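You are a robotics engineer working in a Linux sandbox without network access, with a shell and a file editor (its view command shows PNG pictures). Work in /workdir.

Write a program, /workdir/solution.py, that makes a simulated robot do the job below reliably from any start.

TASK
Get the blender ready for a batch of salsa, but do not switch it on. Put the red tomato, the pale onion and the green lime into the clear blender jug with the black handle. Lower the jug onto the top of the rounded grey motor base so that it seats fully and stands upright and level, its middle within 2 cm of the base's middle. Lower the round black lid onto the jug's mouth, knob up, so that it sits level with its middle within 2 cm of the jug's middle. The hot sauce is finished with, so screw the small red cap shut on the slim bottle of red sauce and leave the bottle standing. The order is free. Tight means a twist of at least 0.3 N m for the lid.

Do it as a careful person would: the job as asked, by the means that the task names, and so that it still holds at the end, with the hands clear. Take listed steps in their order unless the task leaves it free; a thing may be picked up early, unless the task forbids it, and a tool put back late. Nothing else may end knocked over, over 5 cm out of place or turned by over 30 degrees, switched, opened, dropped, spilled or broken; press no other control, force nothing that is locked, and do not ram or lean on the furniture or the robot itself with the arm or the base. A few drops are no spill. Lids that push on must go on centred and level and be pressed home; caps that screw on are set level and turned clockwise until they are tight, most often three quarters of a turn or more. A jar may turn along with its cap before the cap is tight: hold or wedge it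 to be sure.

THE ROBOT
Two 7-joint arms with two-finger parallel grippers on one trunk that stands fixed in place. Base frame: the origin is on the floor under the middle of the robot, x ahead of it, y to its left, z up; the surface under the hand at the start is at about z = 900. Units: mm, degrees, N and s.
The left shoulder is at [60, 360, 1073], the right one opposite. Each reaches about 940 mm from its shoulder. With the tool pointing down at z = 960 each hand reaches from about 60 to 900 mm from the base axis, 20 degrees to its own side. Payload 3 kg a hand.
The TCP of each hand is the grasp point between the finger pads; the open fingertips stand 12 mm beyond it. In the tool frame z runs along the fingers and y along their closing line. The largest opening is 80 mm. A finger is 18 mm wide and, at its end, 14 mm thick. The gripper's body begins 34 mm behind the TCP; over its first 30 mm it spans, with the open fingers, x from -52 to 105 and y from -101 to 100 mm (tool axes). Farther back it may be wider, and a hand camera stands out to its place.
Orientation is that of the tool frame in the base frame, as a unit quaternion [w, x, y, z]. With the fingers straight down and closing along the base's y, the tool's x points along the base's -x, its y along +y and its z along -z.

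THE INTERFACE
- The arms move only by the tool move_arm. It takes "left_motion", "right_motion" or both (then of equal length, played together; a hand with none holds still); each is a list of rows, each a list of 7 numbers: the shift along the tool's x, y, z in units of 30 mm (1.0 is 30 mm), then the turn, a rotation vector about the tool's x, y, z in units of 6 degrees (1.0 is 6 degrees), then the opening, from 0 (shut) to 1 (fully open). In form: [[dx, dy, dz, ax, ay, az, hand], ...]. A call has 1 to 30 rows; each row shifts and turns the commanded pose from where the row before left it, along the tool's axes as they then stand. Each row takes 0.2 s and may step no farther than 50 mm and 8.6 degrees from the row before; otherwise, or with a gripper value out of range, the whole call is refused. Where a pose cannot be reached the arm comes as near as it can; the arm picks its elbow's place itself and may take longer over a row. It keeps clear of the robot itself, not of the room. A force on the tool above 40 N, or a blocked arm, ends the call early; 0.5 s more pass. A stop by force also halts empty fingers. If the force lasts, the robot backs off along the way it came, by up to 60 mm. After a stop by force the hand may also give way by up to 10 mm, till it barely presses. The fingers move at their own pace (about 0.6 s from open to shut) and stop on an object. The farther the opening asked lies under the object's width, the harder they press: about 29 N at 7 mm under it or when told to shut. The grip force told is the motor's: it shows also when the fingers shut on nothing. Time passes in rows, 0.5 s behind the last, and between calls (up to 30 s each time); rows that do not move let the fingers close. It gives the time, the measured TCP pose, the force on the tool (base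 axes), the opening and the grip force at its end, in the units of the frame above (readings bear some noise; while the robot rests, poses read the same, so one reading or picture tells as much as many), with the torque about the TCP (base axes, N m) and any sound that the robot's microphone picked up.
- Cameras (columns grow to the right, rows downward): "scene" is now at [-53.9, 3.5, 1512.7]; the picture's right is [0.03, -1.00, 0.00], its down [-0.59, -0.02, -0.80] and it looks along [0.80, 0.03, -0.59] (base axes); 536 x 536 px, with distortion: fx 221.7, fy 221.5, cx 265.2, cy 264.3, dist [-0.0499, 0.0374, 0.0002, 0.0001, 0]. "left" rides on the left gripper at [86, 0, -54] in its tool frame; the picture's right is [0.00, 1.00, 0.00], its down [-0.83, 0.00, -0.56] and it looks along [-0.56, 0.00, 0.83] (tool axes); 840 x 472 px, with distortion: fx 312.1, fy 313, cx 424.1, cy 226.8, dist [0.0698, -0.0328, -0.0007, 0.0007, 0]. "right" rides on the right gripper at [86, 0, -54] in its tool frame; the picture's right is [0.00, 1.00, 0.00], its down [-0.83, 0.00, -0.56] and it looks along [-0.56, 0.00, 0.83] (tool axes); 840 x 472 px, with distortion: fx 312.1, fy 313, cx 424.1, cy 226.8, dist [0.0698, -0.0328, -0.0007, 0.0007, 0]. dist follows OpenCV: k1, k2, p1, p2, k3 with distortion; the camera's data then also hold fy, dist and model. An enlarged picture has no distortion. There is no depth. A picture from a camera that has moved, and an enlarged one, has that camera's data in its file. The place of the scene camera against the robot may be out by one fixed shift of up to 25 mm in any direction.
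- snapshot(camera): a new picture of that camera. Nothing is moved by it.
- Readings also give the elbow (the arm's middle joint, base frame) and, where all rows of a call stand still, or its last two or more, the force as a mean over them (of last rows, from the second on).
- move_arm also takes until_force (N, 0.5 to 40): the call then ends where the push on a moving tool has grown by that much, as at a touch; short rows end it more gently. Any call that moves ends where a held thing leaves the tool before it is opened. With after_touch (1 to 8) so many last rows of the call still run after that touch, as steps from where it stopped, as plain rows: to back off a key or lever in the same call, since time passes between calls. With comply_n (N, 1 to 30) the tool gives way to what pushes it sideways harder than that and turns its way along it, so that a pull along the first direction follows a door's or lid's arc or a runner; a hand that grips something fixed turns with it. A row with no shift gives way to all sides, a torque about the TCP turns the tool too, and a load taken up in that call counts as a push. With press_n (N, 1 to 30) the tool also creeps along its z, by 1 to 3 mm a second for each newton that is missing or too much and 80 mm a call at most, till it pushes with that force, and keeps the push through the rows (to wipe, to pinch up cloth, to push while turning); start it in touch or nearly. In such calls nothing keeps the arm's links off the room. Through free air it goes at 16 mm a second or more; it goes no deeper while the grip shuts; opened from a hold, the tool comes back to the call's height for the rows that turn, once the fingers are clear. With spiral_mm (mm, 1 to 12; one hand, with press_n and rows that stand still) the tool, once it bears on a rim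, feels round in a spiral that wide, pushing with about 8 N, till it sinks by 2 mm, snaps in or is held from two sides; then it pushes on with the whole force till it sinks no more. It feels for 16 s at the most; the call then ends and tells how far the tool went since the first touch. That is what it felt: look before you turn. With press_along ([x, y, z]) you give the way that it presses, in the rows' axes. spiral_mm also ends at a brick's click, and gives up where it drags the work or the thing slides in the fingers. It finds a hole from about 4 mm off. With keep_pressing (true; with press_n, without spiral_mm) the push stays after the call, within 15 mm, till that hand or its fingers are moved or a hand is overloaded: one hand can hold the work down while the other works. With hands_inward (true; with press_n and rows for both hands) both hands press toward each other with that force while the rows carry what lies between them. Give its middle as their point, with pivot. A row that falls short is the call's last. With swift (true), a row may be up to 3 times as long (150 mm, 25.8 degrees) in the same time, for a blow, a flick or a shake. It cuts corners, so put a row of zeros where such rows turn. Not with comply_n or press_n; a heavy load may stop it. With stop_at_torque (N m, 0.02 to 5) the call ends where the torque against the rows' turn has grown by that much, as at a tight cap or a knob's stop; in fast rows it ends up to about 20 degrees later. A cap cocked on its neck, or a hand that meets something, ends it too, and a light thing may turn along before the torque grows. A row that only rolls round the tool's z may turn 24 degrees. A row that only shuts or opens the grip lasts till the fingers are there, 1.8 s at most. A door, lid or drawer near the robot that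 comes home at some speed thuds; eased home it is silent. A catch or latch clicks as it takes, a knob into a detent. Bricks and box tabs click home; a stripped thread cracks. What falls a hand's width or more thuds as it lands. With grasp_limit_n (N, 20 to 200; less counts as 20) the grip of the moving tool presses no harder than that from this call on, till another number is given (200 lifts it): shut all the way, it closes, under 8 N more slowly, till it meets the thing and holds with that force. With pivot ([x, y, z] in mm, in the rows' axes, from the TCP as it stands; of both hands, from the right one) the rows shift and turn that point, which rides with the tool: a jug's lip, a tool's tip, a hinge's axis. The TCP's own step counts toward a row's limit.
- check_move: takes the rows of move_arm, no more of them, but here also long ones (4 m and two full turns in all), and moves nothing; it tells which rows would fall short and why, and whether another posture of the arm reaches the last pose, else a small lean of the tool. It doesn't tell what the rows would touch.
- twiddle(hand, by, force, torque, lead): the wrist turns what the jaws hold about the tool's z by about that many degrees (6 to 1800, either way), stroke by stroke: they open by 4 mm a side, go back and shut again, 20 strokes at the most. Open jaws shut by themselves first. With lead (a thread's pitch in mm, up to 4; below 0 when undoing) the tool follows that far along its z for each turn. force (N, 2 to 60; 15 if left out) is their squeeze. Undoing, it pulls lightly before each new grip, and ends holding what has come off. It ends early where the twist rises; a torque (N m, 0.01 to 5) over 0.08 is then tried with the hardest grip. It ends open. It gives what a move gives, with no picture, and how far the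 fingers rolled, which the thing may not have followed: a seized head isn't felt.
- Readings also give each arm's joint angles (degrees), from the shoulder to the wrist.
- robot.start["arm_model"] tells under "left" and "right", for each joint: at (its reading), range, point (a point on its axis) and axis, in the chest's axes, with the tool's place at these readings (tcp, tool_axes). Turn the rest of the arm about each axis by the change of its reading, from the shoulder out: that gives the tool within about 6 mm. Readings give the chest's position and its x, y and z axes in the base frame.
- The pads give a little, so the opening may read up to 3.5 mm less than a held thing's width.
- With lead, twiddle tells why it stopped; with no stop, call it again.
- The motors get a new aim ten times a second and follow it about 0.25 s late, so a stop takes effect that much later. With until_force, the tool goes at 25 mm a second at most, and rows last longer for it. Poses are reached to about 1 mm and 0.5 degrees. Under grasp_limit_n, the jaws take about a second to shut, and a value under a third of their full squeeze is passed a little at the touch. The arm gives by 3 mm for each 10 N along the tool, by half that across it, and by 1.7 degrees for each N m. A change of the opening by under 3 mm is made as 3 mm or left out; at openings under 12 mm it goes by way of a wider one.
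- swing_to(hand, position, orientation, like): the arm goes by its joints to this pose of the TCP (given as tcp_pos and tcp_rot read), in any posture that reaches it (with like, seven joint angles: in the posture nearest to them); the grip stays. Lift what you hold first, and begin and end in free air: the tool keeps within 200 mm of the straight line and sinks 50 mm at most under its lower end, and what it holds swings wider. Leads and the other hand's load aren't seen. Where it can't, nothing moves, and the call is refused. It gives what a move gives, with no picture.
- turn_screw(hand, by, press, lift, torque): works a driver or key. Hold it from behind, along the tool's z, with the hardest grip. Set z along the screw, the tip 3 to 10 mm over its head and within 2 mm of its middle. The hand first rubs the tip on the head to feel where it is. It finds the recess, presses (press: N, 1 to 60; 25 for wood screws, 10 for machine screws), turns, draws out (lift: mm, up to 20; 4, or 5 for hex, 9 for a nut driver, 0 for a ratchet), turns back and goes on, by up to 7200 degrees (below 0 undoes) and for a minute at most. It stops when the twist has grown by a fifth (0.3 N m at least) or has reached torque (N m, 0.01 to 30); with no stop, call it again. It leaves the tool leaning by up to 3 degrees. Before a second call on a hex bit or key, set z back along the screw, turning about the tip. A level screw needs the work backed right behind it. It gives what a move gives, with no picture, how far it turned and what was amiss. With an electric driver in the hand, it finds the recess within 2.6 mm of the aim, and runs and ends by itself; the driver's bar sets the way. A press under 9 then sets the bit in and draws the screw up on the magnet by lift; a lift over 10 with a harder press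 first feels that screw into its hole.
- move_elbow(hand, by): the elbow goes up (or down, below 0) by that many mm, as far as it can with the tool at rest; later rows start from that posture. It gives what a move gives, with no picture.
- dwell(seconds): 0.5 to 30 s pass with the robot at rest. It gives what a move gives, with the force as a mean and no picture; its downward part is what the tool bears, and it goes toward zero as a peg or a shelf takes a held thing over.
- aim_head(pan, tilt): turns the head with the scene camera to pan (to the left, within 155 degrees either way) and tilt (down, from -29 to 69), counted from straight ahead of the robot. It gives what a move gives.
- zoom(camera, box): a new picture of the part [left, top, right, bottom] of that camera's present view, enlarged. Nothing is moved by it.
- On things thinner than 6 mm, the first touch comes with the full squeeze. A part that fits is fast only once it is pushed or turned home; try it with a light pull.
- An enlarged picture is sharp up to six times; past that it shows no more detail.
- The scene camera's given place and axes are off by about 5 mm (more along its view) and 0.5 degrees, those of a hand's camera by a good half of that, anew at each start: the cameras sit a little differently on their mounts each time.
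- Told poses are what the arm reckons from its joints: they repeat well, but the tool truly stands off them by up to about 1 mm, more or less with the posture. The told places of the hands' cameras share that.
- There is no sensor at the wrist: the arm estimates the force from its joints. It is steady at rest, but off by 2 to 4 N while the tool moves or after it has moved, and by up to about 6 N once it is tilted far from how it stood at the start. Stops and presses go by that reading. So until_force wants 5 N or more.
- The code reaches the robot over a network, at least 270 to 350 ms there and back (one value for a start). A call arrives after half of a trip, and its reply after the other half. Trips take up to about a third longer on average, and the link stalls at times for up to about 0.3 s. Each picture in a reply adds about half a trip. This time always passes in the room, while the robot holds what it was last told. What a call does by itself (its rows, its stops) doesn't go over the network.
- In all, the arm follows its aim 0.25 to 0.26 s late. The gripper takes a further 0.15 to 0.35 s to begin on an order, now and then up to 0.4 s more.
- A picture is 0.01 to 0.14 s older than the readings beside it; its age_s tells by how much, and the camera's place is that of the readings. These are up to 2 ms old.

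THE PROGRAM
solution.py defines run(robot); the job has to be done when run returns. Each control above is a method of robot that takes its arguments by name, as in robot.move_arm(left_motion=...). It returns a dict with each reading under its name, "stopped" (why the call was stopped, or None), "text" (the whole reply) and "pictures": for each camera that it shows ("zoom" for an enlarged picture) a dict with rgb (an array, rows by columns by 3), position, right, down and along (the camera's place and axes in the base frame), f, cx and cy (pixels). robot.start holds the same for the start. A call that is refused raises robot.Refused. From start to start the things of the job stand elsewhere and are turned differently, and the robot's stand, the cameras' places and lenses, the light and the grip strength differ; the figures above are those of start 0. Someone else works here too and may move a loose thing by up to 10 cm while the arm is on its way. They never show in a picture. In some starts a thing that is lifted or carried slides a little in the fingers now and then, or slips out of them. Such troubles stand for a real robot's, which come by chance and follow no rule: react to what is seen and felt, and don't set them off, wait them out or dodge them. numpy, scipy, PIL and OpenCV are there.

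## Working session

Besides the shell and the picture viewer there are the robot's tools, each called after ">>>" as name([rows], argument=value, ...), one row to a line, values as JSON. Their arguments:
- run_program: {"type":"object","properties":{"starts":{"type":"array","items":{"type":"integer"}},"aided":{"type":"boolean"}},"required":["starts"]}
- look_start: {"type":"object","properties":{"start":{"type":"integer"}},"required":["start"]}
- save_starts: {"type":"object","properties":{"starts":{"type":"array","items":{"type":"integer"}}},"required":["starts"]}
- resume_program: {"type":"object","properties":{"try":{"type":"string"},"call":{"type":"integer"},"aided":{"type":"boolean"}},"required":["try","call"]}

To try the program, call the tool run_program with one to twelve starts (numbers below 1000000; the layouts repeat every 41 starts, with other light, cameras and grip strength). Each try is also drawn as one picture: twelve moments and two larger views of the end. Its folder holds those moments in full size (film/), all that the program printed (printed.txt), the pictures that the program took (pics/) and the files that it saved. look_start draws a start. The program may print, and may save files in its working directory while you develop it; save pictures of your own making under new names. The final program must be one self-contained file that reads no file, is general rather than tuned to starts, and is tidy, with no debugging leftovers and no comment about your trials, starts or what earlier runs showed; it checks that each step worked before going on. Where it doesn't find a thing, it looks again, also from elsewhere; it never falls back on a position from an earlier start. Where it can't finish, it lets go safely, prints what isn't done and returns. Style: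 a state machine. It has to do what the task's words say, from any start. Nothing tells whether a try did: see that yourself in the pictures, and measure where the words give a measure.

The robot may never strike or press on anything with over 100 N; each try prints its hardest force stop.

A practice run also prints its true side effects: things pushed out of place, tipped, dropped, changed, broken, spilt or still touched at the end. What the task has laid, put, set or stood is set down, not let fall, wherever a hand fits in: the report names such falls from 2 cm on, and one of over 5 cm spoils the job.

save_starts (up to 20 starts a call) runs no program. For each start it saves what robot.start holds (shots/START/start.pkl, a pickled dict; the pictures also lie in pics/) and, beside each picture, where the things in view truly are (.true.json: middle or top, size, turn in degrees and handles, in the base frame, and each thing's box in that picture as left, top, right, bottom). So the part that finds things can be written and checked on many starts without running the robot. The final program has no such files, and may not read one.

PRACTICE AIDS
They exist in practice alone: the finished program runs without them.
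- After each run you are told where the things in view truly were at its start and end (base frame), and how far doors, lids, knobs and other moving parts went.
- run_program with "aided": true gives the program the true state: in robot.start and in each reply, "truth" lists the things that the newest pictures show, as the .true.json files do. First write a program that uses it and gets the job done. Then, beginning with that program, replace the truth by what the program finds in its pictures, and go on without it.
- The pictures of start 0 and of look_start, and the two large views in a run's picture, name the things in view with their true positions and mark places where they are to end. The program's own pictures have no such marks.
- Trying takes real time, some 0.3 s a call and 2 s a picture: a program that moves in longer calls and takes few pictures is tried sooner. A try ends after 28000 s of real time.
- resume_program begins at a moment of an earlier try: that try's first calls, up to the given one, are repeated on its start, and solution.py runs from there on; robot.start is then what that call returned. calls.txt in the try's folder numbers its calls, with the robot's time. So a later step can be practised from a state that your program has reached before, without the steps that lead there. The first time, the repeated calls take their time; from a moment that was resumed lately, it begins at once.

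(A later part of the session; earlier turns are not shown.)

```bash
cd /workdir; cat src/a_head.py src/b_vision.py
```

```text
"""Gets a blender ready for salsa and shuts the hot sauce. Units: mm, degrees, N."""
import copy
import itertools
from collections import Counter

import cv2
import numpy as np
from scipy.sparse.csgraph import dijkstra
from scipy.spatial.transform import Rotation

HANDS = ("left", "right")
OTHER = {"left": "right", "right": "left"}
FRUITS = ("onion", "lime", "tomato")
COUNTER = 900.0
UP = np.array([0.0, 0.0, 1.0])


class Trouble(Exception):
    """A step did not go as meant; the state machine looks again and retries."""


# ---------------------------------------------------------------- geometry

def spin(axis, degrees):
    """Rotation matrices about one axis, for any array of angles."""
    x, y, z = axis
    k = np.array([[0, -z, y], [z, 0, -x], [-y, x, 0]], float)
    t = np.radians(np.asarray(degrees, float))[..., None, None]
    return np.eye(3) + np.sin(t) * k + (1 - np.cos(t)) * (k @ k)


def tool_axes(yaw, pitch=0.0, roll=0.0):
    """Fingers down, tipped by pitch towards the heading yaw, then rolled about themselves.

    With roll 0 the hand camera is on the low side, with roll 180 on the high side."""
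    return spin(UP, yaw) @ spin((0, -1, 0), pitch) @ np.diag([-1.0, 1, -1]) @ spin(UP, roll)


def heading(degrees):
    t = np.radians(np.asarray(degrees, float))
    return np.stack([np.cos(t), np.sin(t), 0 * t], -1)


def bearing(v):
    return np.degrees(np.arctan2(v[..., 1], v[..., 0]))


def wrap(degrees):
    return (degrees + 180) % 360 - 180


def norm(v):
    return np.linalg.norm(v, axis=-1)


def unit(v):
    return v / (norm(v)[..., None] + 1e-9)


def flat(v):
    return np.asarray(v, float) * (1, 1, 0)


def apply(rot, v):
    return (rot @ np.asarray(v, float)[..., None])[..., 0]


def rotvec(rot):
    return Rotation.from_matrix(rot).as_rotvec()


def grid(*axes):
    return np.stack(np.meshgrid(*axes, indexing="ij"), -1).reshape(-1, len(axes)).astype(float)


def span(reach, step):
    return np.arange(-round(reach / step), round(reach / step) + 1) * step


# ---------------------------------------------------------------- vision

class View:
    """A picture, its camera, and colour maps on which outlines are scored."""

    def __init__(self, picture, shift=(0, 0, 0), cast=None):
        self.axes = np.array([picture["right"], picture["down"], picture["along"]], float)
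        self.origin = np.array(picture["position"], float) + np.array(shift, float) @ self.axes
        self.f = np.array([picture["f"], picture.get("fy", picture["f"])], float)
        self.centre = np.array([picture["cx"], picture["cy"]], float)
        self.dist = picture.get("dist")
        self.log = np.log(picture["rgb"].astype(np.float32) + 12)
        self.size = np.array(self.log.shape[1::-1])
        self.cast = self._colour_cast() if cast is None else cast
        self._maps = {}

    def _colour_cast(self):
        pixels = self.log[::4, ::4].reshape(-1, 3)
        chroma = pixels - pixels.mean(1, keepdims=True)
        return np.median(chroma[np.argsort(norm(chroma))[:len(chroma) // 2]], 0)

    def project(self, points):
        """Pixels of points; those behind the camera or far aside land off the picture."""
        local = (np.asarray(points) - self.origin) @ self.axes.T
        depth = np.maximum(local[..., 2], 1e-3)
        x, y = np.clip(local[..., 0] / depth, -1.7, 1.7), np.clip(local[..., 1] / depth, -1.7, 1.7)
        if self.dist is not None:
            k1, k2, p1, p2, _ = self.dist
            r2 = np.minimum(x * x + y * y, 2.9)
            k = 1 + k1 * r2 + k2 * r2 * r2
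            x, y = (x * k + 2 * p1 * x * y + p2 * (r2 + 2 * x * x),
                    y * k + p1 * (r2 + 2 * y * y) + 2 * p2 * x * y)
        return np.stack([x, y], -1) * self.f + self.centre

    def shows(self, points, margin=2):
        pixels = self.project(points)
        return ((pixels > margin) & (pixels < self.size - 1 - margin)).all(-1)

    def pixel_size(self, point):
        return max((np.asarray(point) - self.origin) @ self.axes[2], 30) / self.f[0]

    def map(self, colour, blur):
        """How much of a colour each pixel has, scaled so that a good edge is a step of one."""
        key = colour, round(np.log(max(blur, 0.7)) * 3)
        if key not in self._maps:
            r, g, b = cv2.split((self.log - self.cast).astype(np.float32))
            red, yellow, light = r - g, (r + g) / 2 - b, (r + g + b) / 3
            if colour == "red":
                image = np.clip(red - 0.5 * np.maximum(g - b - 0.1, 0), 0, 1.1) / 0.35
            elif colour == "green":
                image = np.clip(g - b - 2 * np.maximum(red, 0), 0, 1.2) / 0.4
            elif colour == "pale":
                image = np.maximum(yellow - 2 * np.maximum(yellow - 0.55, 0)
                                   - 2 * np.maximum(red - 0.25, 0) - 2 * np.maximum(-red, 0), -0.05) / 0.13
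            else:
                image = {"dark": -light / 0.25, "light": light / 0.25, "dim": -light / 0.06}[colour]
            self._maps[key] = cv2.GaussianBlur(image, (0, 0), np.exp(key[1] / 3))
        return self._maps[key]

    def sample(self, image, points):
        """The image at an N x M array of points; NaN where they are off the picture."""
        pixels = self.project(points).astype(np.float32)
        return cv2.remap(image, pixels[..., 0], pixels[..., 1], cv2.INTER_LINEAR,
                         borderMode=cv2.BORDER_CONSTANT, borderValue=float("nan"))

    def contrast(self, colour, points, outward, shifts, width):
        """For each shift of an outline: how well its inside stands out (-1 to 1), and the share in view."""
        size = self.pixel_size(points.mean(0) + shifts.mean(0))
        width = max(width, 1.3 * size)
        image = self.map(colour, 0.45 * width / size)
        moved = points + shifts[:, None]
        step = self.sample(image, moved - width * outward) - self.sample(image, moved + width * outward)
        return np.nan_to_num(0.75 * np.tanh(step) + 0.25 * np.tanh(step / 4)).mean(1), np.isfinite(step).mean(1)

    def drain(self, hull):
        """Takes the colour out of the silhouette of a known thing, so that it passes for no other."""
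        if self.shows(hull.mean(0), -60):
            mask = cv2.fillConvexPoly(np.zeros(self.log.shape[:2], np.uint8),
                                      cv2.convexHull(self.project(hull).round().astype(np.int32)), 1) > 0
            self.log[mask] = self.log[mask].mean(1, keepdims=True) + self.cast
            self._maps = {}

    def outline(self, hull, count):
        """Evenly spaced points on the silhouette of a convex cloud, and their outward directions."""
        look = unit(hull.mean(0) - self.origin)
        across = unit(np.cross(look, (0.01, 0.02, 1)))
        plane = np.array([across, np.cross(look, across)])
        rays = hull - self.origin
        image = (rays @ plane.T) / np.maximum(rays @ look, 1)[:, None]
        ring = cv2.convexHull((image * 1000).astype(np.float32), returnPoints=False).ravel()
        ring = np.append(ring, ring[0])
        length = np.append(0, np.cumsum(norm(np.diff(image[ring], axis=0))))
        at = np.linspace(0, length[-1], count, endpoint=False)
        points = np.stack([np.interp(at, length, column) for column in hull[ring].T], -1)
        outward = unit(np.cross(np.roll(points, -1, 0) - np.roll(points, 1, 0), points - self.origin))
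        return points, outward * np.sign((outward * (points - points.mean(0))).sum())


def turned(*rings):
    """Points on a body of revolution, from (radius, height) pairs."""
    circle = heading(np.arange(0, 360, 7.5))
    return np.vstack([circle * r + UP * h for r, h in rings])


def egg(a, b, c, height, boxy=1.0):
    t = np.radians(np.linspace(-85, 85, 15))
    rings = zip(np.cos(t) ** boxy, np.sign(t) * np.abs(np.sin(t)) ** boxy)
    return turned(*rings) * (a, b, c) + UP * height


def rod(a, b, radius):
    ball = egg(radius, radius, radius, 0)[::5]
    return np.vstack([ball + a, ball + b])


# Each thing as convex parts about its foot, x along its yaw: (colour, weight, points).
SHAPES = {
    "tomato": [("red", 1, egg(32.5, 32.5, 24.5, 25, 0.85))],
    "onion": [("pale", 1, egg(36.5, 36.5, 32, 32))],
    "lime": [("green", 1, egg(28.5, 24, 23, 23))],
    "lid": [("dark", 1, turned((61, 0), (73, 12), (73, 23), (25, 38)))],
    "jug": [("dark", 0.65, turned((51, 0), (51, 25))),
            ("dark", 0.35, rod((108, 0, 95), (108, 0, 170), 8.5))],
    "base": [("dark", 1, turned((15, 150)))],
    "bottle": [("red", 0.5, turned((21, 4), (21, 90))), ("red", 0.5, turned((13.6, 163), (13.6, 167.5)))],
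    "neck": [("red", 1, turned((13.6, 163), (13.6, 167.5)))],
    "cap": [("red", 1, turned((13.3, 0), (13.3, 16), (12, 18)))],
    "cap top": [("red", 1, turned((13.3, 0), (13.3, 16), (12, 18)))],
}
RED_HULLS = {"tomato": egg(36, 36, 28, 25), "bottle": turned((26, 0), (26, 120), (17, 170))}


def match(views, name, place, yaw, shifts, width, count=40, parts=2):
    """Score of a shape at place + each shift, as a mean over the views that show it."""
    total, weight = np.zeros(len(shifts)), np.zeros(len(shifts))
    for view in views:
        for colour, share, cloud in SHAPES[name][:parts]:
            hull = place + cloud @ spin(UP, yaw).T
            if view.shows(hull.mean(0) + shifts[::max(1, len(shifts) // 9)], -60).any():
                points, outward = view.outline(hull, count)
                used = points[:, 2] > place[2] + (3 if name == "cap top" else -3)
                score, seen = view.contrast(colour, points[used], outward[used], shifts, width)
                total += share * score
                weight += share * seen
    return total / np.maximum(weight, max(0.7, 0.6 * len(views)))


def refine(views, name, place, yaw, reach, slide=0):
    """Best place and yaw of a thing within reach of a guess, and the score there; slide frees its height."""
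    ray = place - views[0].origin
    basis = np.array([(1, 0, 0), (0, 1, 0), ray / ray[2] * slide / reach])
    step, score, first = max(reach / 6, 1.5), 0.0, True
    while reach > 0.6:
        if name in ("jug", "lime"):
            half = (180 if name == "jug" else 90) if first else 8
            yaws = yaw + span(half, 6 if first else 2)
            scores = [match(views, name, place, y, np.zeros((1, 3)), max(step, 3))[0] for y in yaws]
            yaw = yaws[np.argmax(scores)]
        shifts = grid(span(reach, step), span(reach, step), span(reach, step) if slide else [0]) @ basis
        scores = match(views, name, place, yaw, shifts, np.clip(step, 1.2, 5), 64)
        place, score = place + shifts[scores.argmax()], scores.max()
        reach, step, first = min(1.5 * step, 0.6 * reach), step / 3, False
    return place, wrap(yaw), score


def search(views, name, tiles, allowed):
    """Best match of a thing over square tiles of 80 mm, among the allowed places."""
    shifts = grid(span(40, 5), span(40, 5), [0])
    found = []
    for tile in tiles:
        scores = np.where(allowed(tile + shifts), match(views, name, tile, 0, shifts, 5, 24, 1), -1)
        found.append((scores.max(), tile + shifts[scores.argmax()]))
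    found.sort(key=lambda item: -item[0])
    fits = [refine(views, name, place, 0.0, 9) for score, place in found[:6] if score > 0]
    return max(fits, key=lambda fit: fit[2], default=(None, 0.0, 0.0))


def camera_shift(view, tcp, axes, opening):
    """How far a hand camera truly sits from its told place, from the edges of the finger pads."""
    points, outward = [], []
    for side, t in itertools.product((-1, 1), np.linspace(0.1, 0.85, 10)):
        y = side * (opening / 2 + 9.25)
        points += [(9.2, y, -4.4 + 15 * t), (9.2 - 17 * t, y, -4.4)]
        outward += [(0, side, 0)] * 2
    points, outward = tcp + np.array(points) @ axes.T, np.array(outward) @ axes.T
    best = np.zeros(3)
    for reach, step, width in (9, 1, 1.0), (1.5, 0.3, 0.6), (0.4, 0.1, 0.5):
        shifts = best + grid(*[span(reach, step)] * 3) * (1, 1, 2)
        moved = points - (shifts @ view.axes)[:, None]
        image = view.map("light", 1.8 * width)
        steps = view.sample(image, moved + width * outward) - view.sample(image, moved - width * outward)
        scores = np.nan_to_num(np.tanh(steps / 4)).mean(1)
        best = shifts[scores.argmax()]
    return best, scores.max()


# Edges of the furniture in the room's frame: two ends, and the way to the darker side. The frame's origin
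# is under the front right corner of the work counter, x towards the wall and y to the left.
ROOM_EDGES = (((0, 10, 900), (0, 590, 900), (-1, 0, 0)), ((0, -84, 900), (0, -400, 900), (-1, 0, 0)),
              ((10, 0, 900), (550, 0, 900), (0, -1, 0)), ((10, -74, 900), (550, -74, 900), (0, 1, 0)),
              ((115, 606, 1186), (400, 606, 1186), (0, -1, 0)), ((108, 620, 1186), (108, 900, 1186), (-1, 0, 0)))


def find_room(views):
    """The room frame's origin and yaw, and the score, from the straight edges of the furniture."""
    plan = grid(np.arange(100, 1100, 3), np.arange(-800, 800, 3), [COUNTER]).reshape(334, -1, 3)
    votes = np.zeros(90)
    for view in views:
        gx, gy = np.gradient(cv2.GaussianBlur(view.sample(view.map("light", 1), plan), (0, 0), 1.5))
        good = np.isfinite(gx + gy)
        angles = np.round(np.degrees(np.arctan2(gy[good], gx[good]))).astype(int) % 90
        votes += np.bincount(angles, np.clip(np.hypot(gx, gy)[good] - 0.05, 0, 0.3), 90)
    square = np.argmax(votes + np.roll(votes, 1) + np.roll(votes, -1))
    points = np.vstack([np.linspace(a, b, 14) for a, b, _ in ROOM_EDGES])
    darker = np.repeat([edge[2] for edge in ROOM_EDGES], 14, 0)

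    def fit(yaw, shifts, width):
        rot = spin(UP, yaw).T
        scores = sum(v.contrast("light", points @ rot, darker @ rot, shifts, width)[0] for v in views)
        return scores.max() / len(views), yaw, shifts[scores.argmax()]

    wide = grid(np.arange(50, 750, 10), np.arange(-700, 700, 10), [0])
    best = max((fit(yaw, wide, 10) for yaw in (square - 90, square)), key=lambda item: item[0])
    for reach, step, turn in (15, 3, 0.6), (4, 1, 0.2):
        shifts = best[2] + grid(span(reach, step), span(reach, step), [0])
        best = max((fit(best[1] + d, shifts, 4) for d in span(5 * turn, turn)), key=lambda item: item[0])
    return best[2], best[1], best[0]
```

```bash
cd /workdir; cat src/c_model.py
```

```text
# ---------------------------------------------------------------- the arms and the room

def hand_balls(opening):
    """Balls (x, y, z, radius) in the tool frame that fill the gripper, its camera and the flange."""
    balls = [(-41, 0, -57, 14), (-41, 0, -71, 14), (91, 0, -66, 27), (60, 0, -82, 14),
             (0, 0, -128, 46), (0, 0, -160, 46)]
    for side in (-1, 1):
        balls += [(0, side * (opening / 2 + y), z, r) for y, z, r in ((7, 3.5, 9), (12, -11, 10), (14, -26, 11))]
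        balls += [(0, side * 70, -126, 30)]
    balls += [(x, y, -44, 10) for x in (-10, 10) for y in np.linspace(-92, 92, 12)]
    balls += [(0, y, z, r) for z, r in ((-62, 24), (-88, 27)) for y in np.linspace(r - 102, 102 - r, 6)]
    return np.array(balls, float)


class Arm:
    """Kinematics of one arm, for many postures at once."""

    def __init__(self, start, hand):
        model, chest = start["arm_model"][hand], np.array(start["chest axes"], float)
        self.rest = np.array(model["at"], float)
        self.low, self.high = np.array(model["range"], float).T
        self.point = start["chest position"] + np.array(model["point"]) @ chest
        self.axis = unit(np.array(model["axis"]) @ chest)
        self.tcp = start["chest position"] + np.array(model["tcp"]) @ chest
        self.tool = Rotation.from_matrix((np.array(model["tool_axes"]) @ chest).T).as_matrix()
        self.shoulder = self.point[0]
        p, a, flange = self.point, self.axis, self.tcp - 207 * self.tool[:, 2]
        forearm, inner = a[4] * np.sign((p[3] - p[4]) @ a[4]), -a[5] * np.sign(p[0, 1])
        balls = [(2, p[0] + t * (p[2] - p[0]), 72) for t in (0.3, 0.65, 1)]
        balls += [(3, p[3] + s * a[3], 70) for s in (-40, 40)]
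        balls += [(4, p[4] + s * forearm, 66) for s in (310, 230, 160)]
        balls += [(4, p[4] + s * forearm + t * inner, r) for s, r in ((85, 56), (0, 60)) for t in (0, 68)]
        balls += [(5, flange, 54), (5, flange - 42 * self.tool[:, 2], 50), (5, (flange + p[4]) / 2, 58)]
        self.link, self.ball, self.radius = (np.array(column) for column in zip(*balls))

    def frames(self, q):
        rot, shift = np.eye(3), np.zeros(3)
        rots, shifts = [], []
        for j in range(7):
            turn = spin(self.axis[j], q[:, j] - self.rest[j])
            shift = shift + apply(rot, self.point[j] - turn @ self.point[j])
            rot = rot @ turn
            rots.append(rot)
            shifts.append(shift)
        return np.stack(rots, 1), np.stack(shifts, 1)

    def pose(self, q):
        rot, shift = self.frames(q)
        return rot[:, 6] @ self.tcp + shift[:, 6], rot[:, 6] @ self.tool

    def link_balls(self, q):
        rot, shift = self.frames(q)
        return apply(rot[:, self.link], self.ball) + shift[:, self.link]

    def follow(self, q, place, axes, rounds, free_roll=False):
        """Least joint motion towards the poses; gives the postures and how far they miss."""
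        for _ in range(rounds):
            rot, shift = self.frames(q)
            tcp, axis = rot[:, 6] @ self.tcp + shift[:, 6], apply(rot, self.axis)
            lever = tcp[:, None] - apply(rot, self.point) - shift
            jac = np.concatenate([np.cross(axis, lever) / 300, axis], 2)
            miss = np.hstack([(place - tcp) / 300, rotvec(axes @ (rot[:, 6] @ self.tool).swapaxes(1, 2))])
            step = (jac @ np.linalg.solve(jac.swapaxes(1, 2) @ jac + 3e-4 * np.eye(6), miss[..., None]))[..., 0]
            q = q + np.degrees(step) * np.minimum(1, 0.5 / (np.abs(step).max(1, keepdims=True) + 1e-9))
            if free_roll:
                middle = (self.low[6] + self.high[6]) / 2
                q[:, 6] = middle + wrap(q[:, 6] - middle)
            q = np.clip(q, self.low, self.high)
        return q, 300 * norm(miss)

    def postures(self, place, axes, rng):
        """One posture for each pose, found from a random elbow-up one."""
        q = rng.normal((0, 20, 0, 90, 0, 70, 0), (0, 15, 30, 15, 45, 20, 0), (len(place), 7))
        q[:, 0] = self.axis[0, 2] * bearing(place - self.shoulder) - 0.8 * q[:, 2]
        roll = rotvec(self.pose(q)[1].swapaxes(1, 2) @ axes)[:, 2]
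        q[:, 6] += np.degrees(roll) * np.sign(self.axis[6] @ self.tool[:, 2])
        return self.follow(q, place, axes, 22, free_roll=True)

    def slack(self, q):
        """Degrees left to the nearest joint limit, or to the stretched elbow."""
        return np.minimum(np.minimum(q - self.low, self.high - q).min(1), q[:, 3] - 27)


# Furniture as boxes in the room's frame: microwave, its dial, its handle, wall, wall cupboard, its handles, oven.
BOXES = np.array([((72, 602, 0), (465, 1102, 1192)), ((56, 625, 0), (78, 700, 1090)),
                  ((22, 722, 0), (78, 772, 1180)), ((645, -2000, 0), (900, 2000, 2500)),
                  ((372, 140, 1492), (900, 1060, 2500)), ((350, 500, 1540), (400, 630, 2500)),
                  ((0, -1500, 0), (900, -640, 1285))], np.float32)

# Each thing as upright rings about its foot: (offset along its yaw, inner and outer radius, bottom, top).
RINGS = {
    "tomato": [(0, 0, 33, 0, 54)], "lime": [(0, 0, 28, 0, 46)], "onion": [(0, 0, 37, 0, 58), (0, 0, 15, 0, 78)],
    "lid": [(0, 0, 74, 0, 24), (0, 0, 26, 0, 39)], "cap": [(0, 0, 14, 0, 18)],
    "bottle": [(0, 0, 24, 0, 115), (0, 0, 15, 0, 188)],
    "base": [(0, 0, 85, 0, 115), (0, 0, 73, 0, 150)], "dial": [(0, 0, 104, 65, 105)],
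    "jug": [(0, 0, 63, 0, 110), (0, 64, 68.5, 60, 205)],
    "handle": [(106, 0, 11, 80, 188), (85, 0, 11, 168, 188), (85, 0, 11, 65, 100)],
}
OWNERS = {"handle": "jug", "dial": "base"}


def circle_of_balls(count, offset, height, radius):
    return [(*(offset * heading(a))[:2], height, radius) for a in np.arange(count) * 360 / count]


# Each thing as balls about its foot, for when it is carried.
LOADS = {
    "tomato": [(0, 0, 27, 33)], "lime": [(0, 0, 25, 28)], "onion": [(0, 0, 35, 38)], "cap": [(0, 0, 12, 14)],
    "lid": circle_of_balls(16, 63, 11, 11) + circle_of_balls(6, 30, 14, 14),
    "bottle": circle_of_balls(5, 14, 10, 10) + [(0, 0, h, 25) for h in (35, 65, 95, 125)],
    "jug": circle_of_balls(10, 40, 12, 12) + circle_of_balls(8, 38, 52, 25)
           + [(0, 0, h, 68) for h in (100, 135, 170)] + [(106, 0, h, 13) for h in (90, 115, 140, 175)],
}


class World:
    """Where the room and the things are believed to be."""

    def __init__(self):
        self.origin, self.turn = np.zeros(3), 0.0
        self.place, self.yaw = {}, {}

    def to_room(self, points):
        return (points - self.origin) @ spin(UP, self.turn)

    def from_room(self, points):
        return points @ spin(UP, -self.turn) + self.origin

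    def on_counter(self, points, margin=0):
        x, y = np.moveaxis(self.to_room(points)[..., :2], -1, 0)
        beside = (y < 606 - margin) | (x < 76 - margin)
        return (x > margin) & (x < 680 - margin) & (y > margin) & (y < 800) & beside

    def supposing(self, name, place):
        other = copy.deepcopy(self)
        other.place[name] = place
        return other

    def rings(self, skip=()):
        """The things and the post of the head as rings: x, y, inner and outer radius, bottom, top, least gap.

        The base's dial may face any way, so its ring is only to be avoided where that can be done."""
        rings = [(-54, 0, 0, 90, 0, 1600, -np.inf)]
        for name, parts in RINGS.items():
            owner = OWNERS.get(name, name)
            if owner in self.place and name not in skip:
                foot, ahead = self.place[owner], heading(self.yaw[owner])
                rings += [(*(foot + d * ahead)[:2], r0, r1, foot[2] + h0, foot[2] + h1, 4 if name == "dial" else -np.inf)
                          for d, r0, r1, h0, h1 in parts]
        return rings

    def free_spots(self, name, radius):
        """Places on the counter with room for a thing, and the gap around it at each."""
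        room = grid(np.arange(radius + 25, 340, 20), np.arange(radius + 25, 590 - radius, 20), [COUNTER])
        base = self.to_room(self.place["base"])
        on_cord = (room[:, 0] > base[0]) & (np.abs(room[:, 1] - base[1]) < radius + 100)
        spots = self.from_room(room[~on_cord])
        gap = np.full(len(spots), 150.0)
        for x, y, _, outer, *_ in self.rings(held(name)):
            gap = np.minimum(gap, norm(spots[:, :2] - (x, y)) - outer - radius)
        return spots[gap > 12], gap[gap > 12]

    def clearance(self, centres, radii, rings, others=None):
        """Least gap, for each row of balls, to the room, the rings and other balls; 60 counts as far."""
        points = centres.reshape(-1, 3).astype(np.float32)
        radius = np.broadcast_to(radii, centres.shape[:2]).ravel().astype(np.float32)
        gap = np.minimum(4 * (points[:, 2] - radius - COUNTER), 60)
        room = self.to_room(points).astype(np.float32).T
        x, y, z = np.ascontiguousarray(points.T)
        reach = radius + 60
        for low, high in BOXES:
            out = [np.maximum(np.maximum(low[i] - room[i], room[i] - high[i]), 0) for i in range(3)]
            gap = np.minimum(gap, np.sqrt(out[0] ** 2 + out[1] ** 2 + out[2] ** 2) - radius)
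        for cx, cy, r0, r1, z0, z1, least in rings:
            near = np.flatnonzero((z - reach < z1) & (np.abs(y - cy) < reach + r1))
            rho = np.hypot(x[near] - cx, y[near] - cy)
            out = np.hypot(np.maximum(np.maximum(r0 - rho, rho - r1), 0),
                           np.maximum(np.maximum(z0 - z[near], z[near] - z1), 0))
            gap[near] = np.minimum(gap[near], np.maximum(out - radius[near], least))
        if others is not None:
            low, high = others[:, :3].min(0) - 130, others[:, :3].max(0) + 130
            near = np.flatnonzero(((points > low - radius[:, None]) & (points < high + radius[:, None])).all(1))
            for ball in others.astype(np.float32):
                gap[near] = np.minimum(gap[near], norm(points[near] - ball[:3]) - ball[3] - radius[near])
        return gap.reshape(centres.shape[:2]).min(1)
```

```bash
cd /workdir; cat src/d_plan.py
```

```text
# ---------------------------------------------------------------- planning

JUG_HEIGHT, BASE_HEIGHT, LID_PLUG, NECK_HEIGHT, CAP_SEAT = 205, 150, 12, 183, 187
APPROACH, LIFT, HOVER = 90, 22, 24
CAMERA_PLACE = np.array([86.0, 0, -54])
CAMERA_AXES = np.array([(0, 1, 0), (-0.8266, 0, -0.5628), (-0.5628, 0, 0.8266)])

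# For each thing: opening on the way in, the leans of the tool that suit it, the best lean, the cost per degree off it.
GRIPS = {
    "tomato": (80, (-30, -15, 0, 15, 30, 45), 15, 0.1), "lime": (76, (-30, -15, 0, 15, 30, 45), 15, 0.1),
    "onion": (80, (-30, 0, 15, 30, 40, 50), 40, 0.6), "lid": (78, (-20, 0, 12, 25, 35, 43, 50), 12, 0.3),
    "cap": (52, (-25, -12, 0, 12, 25, 40), 0, 0.4), "bottle": (56, (-25, 0, 15, 30, 45, 60), 0, 0.15),
    "jug": (40, (-20, -10, 0, 10, 20, 30, 38, 45), 0, 0.8),
}


class Batch(dict):
    """Equally long arrays that describe candidate motions, one row each."""

    __getattr__ = dict.__getitem__

    def take(self, index):
        return Batch({key: value[index] for key, value in self.items()})

    def best(self, count, rng=None):
        """The cheapest possible rows; with rng, a varied choice among the cheap ones."""
        cost = self.cost if rng is None else self.cost + rng.exponential(12, len(self.cost))
        order = np.argsort(cost)[:count]
        return self.take(order[np.isfinite(cost[order])])

    def times(self, count):
        return self.take(np.repeat(np.arange(len(self.cost)), count))


def penalty(value, least, enough, weight):
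    return np.where(value < least, np.inf, weight * np.maximum(enough - value, 0))


def between(start, end, count):
    """Poses along the straight line and the shortest turn from one pose to another."""
    turn = rotvec(end[1] @ np.swapaxes(start[1], -1, -2))
    return [(start[0] + t * (end[0] - start[0]), Rotation.from_rotvec(t * turn).as_matrix() @ start[1])
            for t in np.arange(1, count + 1) / count]


def steps(start, end, shift, turn):
    angle = np.degrees(norm(rotvec(end[1] @ np.swapaxes(start[1], -1, -2))))
    return int(np.ceil(max(np.max(norm(end[0] - start[0])) / shift, np.max(angle) / turn, 1)))


def grasps(name, yaw_of_thing):
    """Ways to take a thing: tool axes, the TCP's offset from the thing's foot, and a cost."""
    _, leans, best_lean, weight = GRIPS[name]
    yaw, lean, side = grid(np.arange(0, 360, 10), leans, (-1, 1) if name == "jug" else (0,)).T
    axes, tilt = tool_axes(yaw, lean, 180), np.radians(np.abs(lean))
    tip = 12 * np.cos(tilt) + 9 * np.sin(tilt)
    cost = weight * np.abs(lean - best_lean)
    short, height = 0 * yaw, 0 * yaw
    if name == "jug":
        height += JUG_HEIGHT - 27 + 0.33 * np.abs(lean)
        from_handle = np.abs(wrap(bearing(side[:, None] * axes[:, :, 1]) - yaw_of_thing))
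        cost += penalty(from_handle, 35, 60, 0.3)
    elif name == "onion":
        height, short = height + 32, np.maximum(5, 46 * np.cos(tilt) - 32)
    elif name == "lime":
        height += 23
        cost += 0.5 * np.maximum(np.abs(wrap(2 * (yaw - yaw_of_thing))) / 2 - 15, 0)
    else:
        height += {"tomato": 27, "lid": 26.5 + tip, "cap": 3.5 + tip, "bottle": 169}[name]
        short += 2 * (name == "tomato")
    offset = height[:, None] * UP - short[:, None] * axes[:, :, 2] + 66.5 * side[:, None] * axes[:, :, 1]
    return Batch(axes=axes, offset=offset, lean=lean, cost=cost)


def load_in_tool(name, yaw_of_thing, axes, offset):
    """The balls of a held thing, in the tool frame of each grasp."""
    balls = np.array(LOADS[name], float)
    centres = (balls[:, :3] @ spin(UP, yaw_of_thing).T - offset[:, None]) @ axes
    return np.concatenate([centres, np.broadcast_to(balls[:, 3:], centres.shape[:2] + (1,))], -1)


def held(name):
    return (name, "handle") if name == "jug" else (name,)


class Planner:
    """Tries many candidate motions of one arm on the model and keeps the best."""

    def __init__(self, world, arm, other_arm, other_posture, rng):
        self.world, self.arm, self.rng = world, arm, rng
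        q = other_posture[None]
        place, axes = other_arm.pose(q)
        gripper = np.array([(0, y, z, r) for y in (-72, -24, 24, 72) for z, r in ((-55, 28), (-100, 32))]
                           + [(0, -30, -10, 22), (0, 30, -10, 22), (-41, 0, -64, 18), (91, 0, -66, 27), (0, 0, -150, 48)], float)
        gripper[:, :3] = place + gripper[:, :3] @ axes[0].T
        self.others = np.vstack([np.c_[other_arm.link_balls(q)[0], other_arm.radius + 10], gripper])
        self.extra_rings = []

    def tool_gap(self, place, axes, opening, skip=(), load=None):
        balls = np.broadcast_to(hand_balls(opening), (len(place),) + hand_balls(opening).shape)
        if load is not None:
            balls = np.concatenate([balls, load], 1)
        centres = place[:, None] + balls[..., :3] @ axes.swapaxes(1, 2)
        return self.world.clearance(centres, balls[..., 3], self.world.rings(skip), self.others)

    def arm_gap(self, q, skip=()):
        rings = self.world.rings(skip) + self.extra_rings
        return self.world.clearance(self.arm.link_balls(q), self.arm.radius, rings, self.others)

    def posture_cost(self, q, miss, skip=()):
        return (penalty(-miss, -3, -3, 0) + penalty(self.arm.slack(q), 4, 18, 1.5)
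                + penalty(self.arm_gap(q, skip), 0, 30, 0.8))

    def with_postures(self, batch, place, axes, tries, skip=()):
        """The batch with several postures for the pose of each row."""
        batch = batch.times(tries)
        if len(batch.cost):
            q, miss = self.arm.postures(np.repeat(place, tries, 0), np.repeat(axes, tries, 0), self.rng)
            odd = 0.08 * np.abs(q[:, 2]) + 0.04 * np.abs(q[:, 4])
            batch.update(q=q, cost=batch.cost + self.posture_cost(q, miss, skip) + odd)
        return batch

    def trace(self, q, poses, opening, skip=(), load=None):
        """Follows straight moves through the poses; gives the last postures and the worst cost on the way."""
        q, worst = q.copy(), np.zeros(len(q))
        least = np.minimum(self.tool_gap(*poses[0], opening, skip, load) - 0.5, 3)
        for start, end in zip(poses, poses[1:]):
            for place, axes in between(start, end, steps(start, end, 35, 12)):
                live = np.flatnonzero(np.isfinite(worst))
                if len(live):
                    q[live], miss = self.arm.follow(q[live], place[live], axes[live], 3)
                    gap = self.tool_gap(place[live], axes[live], opening, skip, None if load is None else load[live])
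                    cost = self.posture_cost(q[live], miss, skip) + penalty(gap, least[live], 22, 1.5)
                    worst[live] = np.maximum(worst[live], cost)
        return q, worst

    def approaches(self, batch, opening, skip, tries=3, distance=APPROACH, count=400):
        """Of poses to arrive at along the tool's axis, those that can be done; q_before is where that begins."""
        batch = batch.take(norm(batch.place - 207 * batch.axes[:, :, 2] - self.arm.shoulder) < 800)
        if len(batch.cost):
            batch["cost"] = batch.cost + penalty(self.tool_gap(batch.place, batch.axes, opening, skip), 3, 15, 1)
            batch = batch.best(count)
        batch = self.with_postures(batch, batch.place, batch.axes, tries, skip).best(count, self.rng)
        if len(batch.cost):
            before = batch.place - distance * batch.axes[:, :, 2]
            q, cost = self.trace(batch.q, [(batch.place, batch.axes), (before, batch.axes)], opening, skip)
            batch.update(before=before, q_before=q, cost=batch.cost + cost)
        return batch.best(count)

    def carries(self, name, batch, goals, count=240):
        """Paths for a thing, from grasps (q, place, axes, offset, lean) to goals for its foot (foot, cost)."""
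        opening, skip = GRIPS[name][0], held(name)
        batch = Batch(batch, load=load_in_tool(name, self.world.yaw[name], batch.axes, batch.offset))
        batch = batch.times(max(12, 1500 // len(batch.cost)))
        size = len(batch.cost)
        goal = goals.take(self.rng.integers(len(goals.cost), size=size))
        turn = bearing(goal.foot - self.arm.shoulder) - bearing(batch.place - self.arm.shoulder)
        turn = np.clip(turn * self.rng.random(size) + self.rng.normal(0, 40, size), -150, 150)
        twist = spin(UP, turn)
        end_axes, end = twist @ batch.axes, goal.foot + apply(twist, batch.offset)
        if "lean" in goals:
            end_axes = tool_axes(bearing(-np.cross(UP, end_axes[:, :, 1])), goal.lean, 180)
            end = goal.foot + apply(end_axes @ batch.axes.swapaxes(1, 2), batch.offset - 27 * UP) + 27 * UP
        gap = self.tool_gap(end, end_axes, opening, skip)
        cost = batch.cost + goal.cost + 0.05 * np.abs(turn) + penalty(gap, 3, 10, 1.5)
        if name == "jug":
            handle = goal.foot + 106 * heading(self.world.yaw[name] + turn)
            for other in {"bottle", "cap"} & set(self.world.place):
                cost += penalty(norm(flat(handle - self.world.place[other])), 0, 170, 0.15)
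        batch.update(end=end, end_axes=end_axes, foot=goal.foot, turn=turn, cost=cost)
        batch = batch.best(size)
        if len(batch.cost):
            q, miss = self.arm.follow(batch.q, batch.end + HOVER * UP, batch.end_axes, 14)
            batch["cost"] = batch.cost + self.posture_cost(q, miss, skip)
            batch = batch.best(count // 6, self.rng)
        if len(batch.cost):
            batch = self._route(batch.times(count // len(batch.cost)), name)
        return batch

    def _route(self, batch, name):
        opening, skip, size = GRIPS[name][0], held(name), len(batch.cost)
        lifted, hover = batch.place + LIFT * UP, batch.end + HOVER * UP
        rise = self.rng.choice([0, 0, 25, 50, 90, 150, 220], size)
        level = np.maximum(lifted[:, 2], hover[:, 2]) + rise
        corners = []
        for point in (lifted, hover):
            back = self.rng.choice([0, 0, 50, 110, 190], size)[:, None] * unit(flat(self.arm.shoulder - point))
            corners.append(flat(point) + back + level[:, None] * UP)
        corners[1][:, 2] -= self.rng.choice([0, 1], size) * rise * (hover[:, 2] > lifted[:, 2] + 100)
        path = np.stack([lifted, *corners, hover], 1)
        poses = [(path[:, i], batch.axes if i < 2 else batch.end_axes) for i in range(4)]
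        q, _ = self.arm.follow(batch.q, lifted, batch.axes, 3)
        q, carrying = self.trace(q, poses, opening, skip, batch.load)
        away = batch.end - 60 * batch.end_axes[:, :, 2]
        q_away, leaving = self.trace(q, [(p, batch.end_axes) for p in (hover, batch.end, away)], opening, skip)
        length = norm(np.diff(path, axis=1)).sum(1)
        batch.update(path=path, q_end=q, cost=batch.cost + carrying + 0.3 * leaving + 0.02 * length + 0.05 * rise)
        return batch.best(5)

    def fetches(self, name):
        batch = grasps(name, self.world.yaw[name])
        batch["place"] = self.world.place[name] + batch.offset
        return self.approaches(batch, GRIPS[name][0], (name,))

    def transfer(self, name, goals):
        """The best ways, if any, to take a thing from where it is to one of the goals."""
        batch = self.fetches(name)
        if len(batch.cost):
            batch = self.carries(name, batch.best(125, self.rng), goals)
        return batch

    def stations(self, foot):
        """Postures with the fingers straight down on the cap of a bottle that stands at foot."""
        yaw = np.arange(0, 360, 20.0)
        batch = Batch(axes=tool_axes(yaw), place=np.tile(foot + CAP_SEAT * UP, (len(yaw), 1)), cost=0 * yaw)
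        gap = self.tool_gap(batch.place, batch.axes, 44, ("bottle", "cap"))
        batch["cost"] = batch.cost + penalty(gap.min(), 6, 20, 1.5)
        batch = self.approaches(batch, GRIPS["cap"][0], ("bottle", "cap"), 2, 45)
        if len(batch.cost):
            batch["cost"] = batch.cost + 0.05 * np.abs(batch.q[:, 6] - (self.arm.low[6] + self.arm.high[6]) / 2)
        return batch.best(3, self.rng)

    def holds(self, foot):
        """Ways to hold the standing bottle from the side, under a hand that turns above it."""
        yaw, lean = grid(bearing(foot - self.arm.shoulder) + span(100, 10), (60, 64)).T
        batch = Batch(axes=tool_axes(yaw, lean), place=foot + 87 * UP - 5 * heading(yaw), cost=0 * yaw)
        self.extra_rings = [(foot[0], foot[1], 0, 105, foot[2] + 218, foot[2] + 330, -np.inf)]
        batch = self.approaches(batch, 72, ("bottle", "cap"), tries=6)
        self.extra_rings = []
        return batch

    def free_path(self, q_from, q_to, q_rest):
        """Postures to pass through, in free air, from one posture to another; None if none is found."""
        nodes = [q_from[None], q_to[None], q_rest[None]]
        for q in (q_from, q_to):
            place, axes = self.arm.pose(q[None])
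            rise, back = grid((0, 80, 180, 320), (0, 120, 260)).T
            place = place + rise[:, None] * UP + back[:, None] * unit(flat(self.arm.shoulder - place))
            nodes.append(self.arm.follow(np.tile(q, (len(place), 1)), place, axes, 12)[0][1:])
        nodes = np.vstack(nodes)
        mixed = nodes[self.rng.integers(len(nodes), size=(2, 60))].mean(0) + self.rng.normal(0, 15, (60, 7))
        nodes = np.vstack([nodes, np.clip(mixed, self.arm.low + 5, self.arm.high - 5)])
        gaps = self.body_gap(nodes)
        keep = (gaps > 28) | (np.arange(len(nodes)) < 2)
        nodes, gaps = nodes[keep], gaps[keep]
        length = norm((nodes[:, None] - nodes) * (1, 1, 1, 1, 0.6, 0.6, 0.3)) + 15
        checked = set()
        for _ in range(300):
            previous = dijkstra(length, indices=1, return_predecessors=True)[1]
            if previous[0] < 0:
                break
            route = [0]
            while route[-1] != 1:
                route.append(previous[route[-1]])
            for a, b in zip(route, route[1:]):
                if (a, b) not in checked:
                    line = np.linspace(nodes[a], nodes[b], int(length[a, b] / 3))
                    from_ends = norm(self.arm.pose(line)[0][:, None] - self.arm.pose(line[[0, -1]])[0])
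                    wanted = np.minimum((gaps[[a, b]] - 3 + 0.15 * from_ends).min(1), 25)
                    if (self.body_gap(line) < wanted).any():
                        length[a, b] = length[b, a] = 0
                        break
                    checked.add((a, b))
            else:
                return nodes[route]
        return None

    def body_gap(self, q):
        return np.minimum(self.tool_gap(*self.arm.pose(q), 80), self.arm_gap(q))

    def viewpoint(self, target, eyes, q_now):
        """A posture and pose from which the hand camera, at one of the eyes, looks at the target; or None."""
        eye = np.repeat(eyes, 12, 0)
        along = unit(target - eye)
        right = unit(np.cross(along, heading(np.tile(np.arange(0, 360, 30), len(eyes)))))
        camera = np.stack([right, np.cross(along, right), along], 1)
        axes = camera.swapaxes(1, 2) @ CAMERA_AXES
        place = eye - axes @ CAMERA_PLACE
        cost = penalty(self.tool_gap(place, axes, 80), 25, 45, 1) + 25 * (1 + axes[:, 2, 2])
        batch = Batch(place=place, axes=axes, cost=cost).best(150)
        batch = self.with_postures(batch, batch.place, batch.axes, 2).best(300)
        if len(batch.cost):
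            batch["cost"] = batch.cost + 0.1 * norm((batch.q - q_now) * (1, 1, 1, 1, 0.6, 0.6, 0.3))
            return batch.best(1).take(0)
        return None


def goal_at(foot):
    return Batch(foot=np.array([foot]), cost=np.zeros(1))


def radius_of(name):
    return max(ring[2] for ring in RINGS[name])


def spread(spots, cost, count):
    """The cheapest spots that are not close to one another."""
    chosen = []
    for i in np.argsort(cost):
        if len(chosen) < count and all(norm(spots[i] - spots[j]) > 50 for j in chosen):
            chosen.append(i)
    return spots[chosen]


class Tactics:
    """Chooses which hand does a step and how. A plan is one row of a batch, with its hand, thing and goal."""

    def __init__(self, start):
        self.arms = {hand: Arm(start, hand) for hand in HANDS}
        self.rng = np.random.default_rng(0)
        self.rest = {}

    def aim_rest(self, target):
        """Resting postures, out of each other's way, from which both hand cameras overlook the target."""
        for hand, side in zip(HANDS, (1, -1)):
            place = np.array([[310, 330 * side, 1400.0]])
            axes = tool_axes(0.6 * bearing(target - place), -5)
            self.rest[hand] = self.arms[hand].follow(np.array([[0, -25, 0, 100, 0, 105, 0.0]]), place, axes, 25)[0][0]

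    def planner(self, world, hand, other_posture=None):
        other_posture = self.rest[OTHER[hand]] if other_posture is None else other_posture
        return Planner(world, self.arms[hand], self.arms[OTHER[hand]], other_posture, self.rng)

    def direct(self, world, name, goals, goal):
        plans = [(hand, self.planner(world, hand).transfer(name, goals)) for hand in HANDS]
        plans = [Batch(batch.take(0), hand=hand, name=name, goal=goal) for hand, batch in plans if len(batch.cost)]
        return min(plans, key=lambda plan: plan.cost, default=None)

    def to_best_spot(self, world, name, spots, costs):
        costs = np.array(costs, float)
        goals = Batch(foot=spots, cost=costs).best(6)
        return self.direct(world, name, goals, "counter") if len(goals.cost) else None

    def transfer(self, world, name, goals, goal):
        """A plan to the goal; where that is out of reach or tight, one to a spot from which it is easier."""
        plan = self.direct(world, name, goals, goal)
        if plan is None or plan.cost > 75:
            spots, gap = world.free_spots(name, radius_of(name))
            spots = spread(spots, 0.1 * norm(flat(spots) - (500, 0, 0)) + np.maximum(60 - gap, 0), 6)
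            onward = [self.direct(world.supposing(name, spot), name, goals, goal) for spot in spots]
            relay = self.to_best_spot(world, name, spots, [np.inf if p is None else p.cost + 25 for p in onward])
            if plan is None or (relay is not None and relay.cost < plan.cost):
                return relay
        return plan

    def fetch_cost(self, world, name):
        return min(np.min(self.planner(world, hand).fetches(name).cost, initial=np.inf) for hand in HANDS)

    def onto_base(self, world):
        """A plan to put the jug on the base; or first, to move a thing that the jug would shut in there."""
        top = world.place["base"] + BASE_HEIGHT * UP
        later = world.supposing("jug", top)
        for name in ("lid", "bottle") + FRUITS:
            if name in world.place and self.fetch_cost(later, name) > max(60, self.fetch_cost(world, name) + 25):
                spots, gap = world.free_spots(name, radius_of(name))
                spots = spread(spots, np.maximum(40 - gap, 0) - 0.1 * norm(flat(spots - top)), 6)
                costs = [self.fetch_cost(later.supposing(name, spot), name) for spot in spots]
                plan = self.to_best_spot(world, name, spots, np.where(np.array(costs) < 45, costs, np.inf))
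                if plan is not None:
                    return plan
        return self.transfer(world, "jug", goal_at(top), "base")

    def onto_jug(self, world):
        return self.transfer(world, "lid", goal_at(world.place["jug"] + JUG_HEIGHT * UP), "jug")

    def into_jug(self, world, name):
        lean, height = grid((0, 15, 30, 45, 55), (-14, -6, 2, 10, 18)).T
        foot = world.place["jug"] + (JUG_HEIGHT - 27 + height)[:, None] * UP
        return self.transfer(world, name, Batch(foot=foot, lean=lean, cost=0.8 * height + 0.1 * lean), "jug")

    def screwing(self, world, tries=1):
        """A plan for one hand to hold the bottle where it stands and the other to turn the cap, or None."""
        plans, foot = [], world.place["bottle"]
        for hand in HANDS * tries:
            turns = self.planner(world, OTHER[hand]).stations(foot)
            for turn in map(turns.take, range(len(turns.cost))):
                hold = self.planner(world, hand, turn.q).holds(foot)
                if len(hold.cost):
                    plans.append(Batch(hold.take(0), hand=hand, name="bottle", goal="held", turn=turn,
                                       cost=turn.cost + hold.cost[0]))
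                    break
        return min(plans, key=lambda plan: plan.cost, default=None)

    def onto_bottle(self, world):
        """A plan to set the cap on the bottle; or first, to bring the bottle where both hands can work on it."""
        here = self.screwing(world)
        plan = None
        if here is not None:
            plan = self.transfer(world, "cap", goal_at(world.place["bottle"] + NECK_HEIGHT * UP), "bottle")
        if plan is None or plan.goal != "bottle" or here.cost > 50 or plan.cost > 75:
            spots, gap = world.free_spots("bottle", radius_of("bottle"))
            apart = norm(flat(spots - world.place["cap"]))
            cost = np.maximum(100 - gap, 0) + np.maximum(150 - apart, 0) + 0.06 * norm(flat(spots) - (500, -50, 0))
            spots = spread(spots, cost, 14)
            there = [self.screwing(world.supposing("bottle", spot)) for spot in spots]
            move = self.to_best_spot(world, "bottle", spots, [np.inf if p is None else p.cost for p in there])
            if move is not None and norm(move.foot - world.place["bottle"]) > 40:
                onward = self.direct(world.supposing("bottle", move.foot), "cap",
                                     goal_at(move.foot + NECK_HEIGHT * UP), "bottle")
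                if plan is None or move.cost + (150 if onward is None else onward.cost) + 15 < here.cost + plan.cost:
                    return move
        return plan
```

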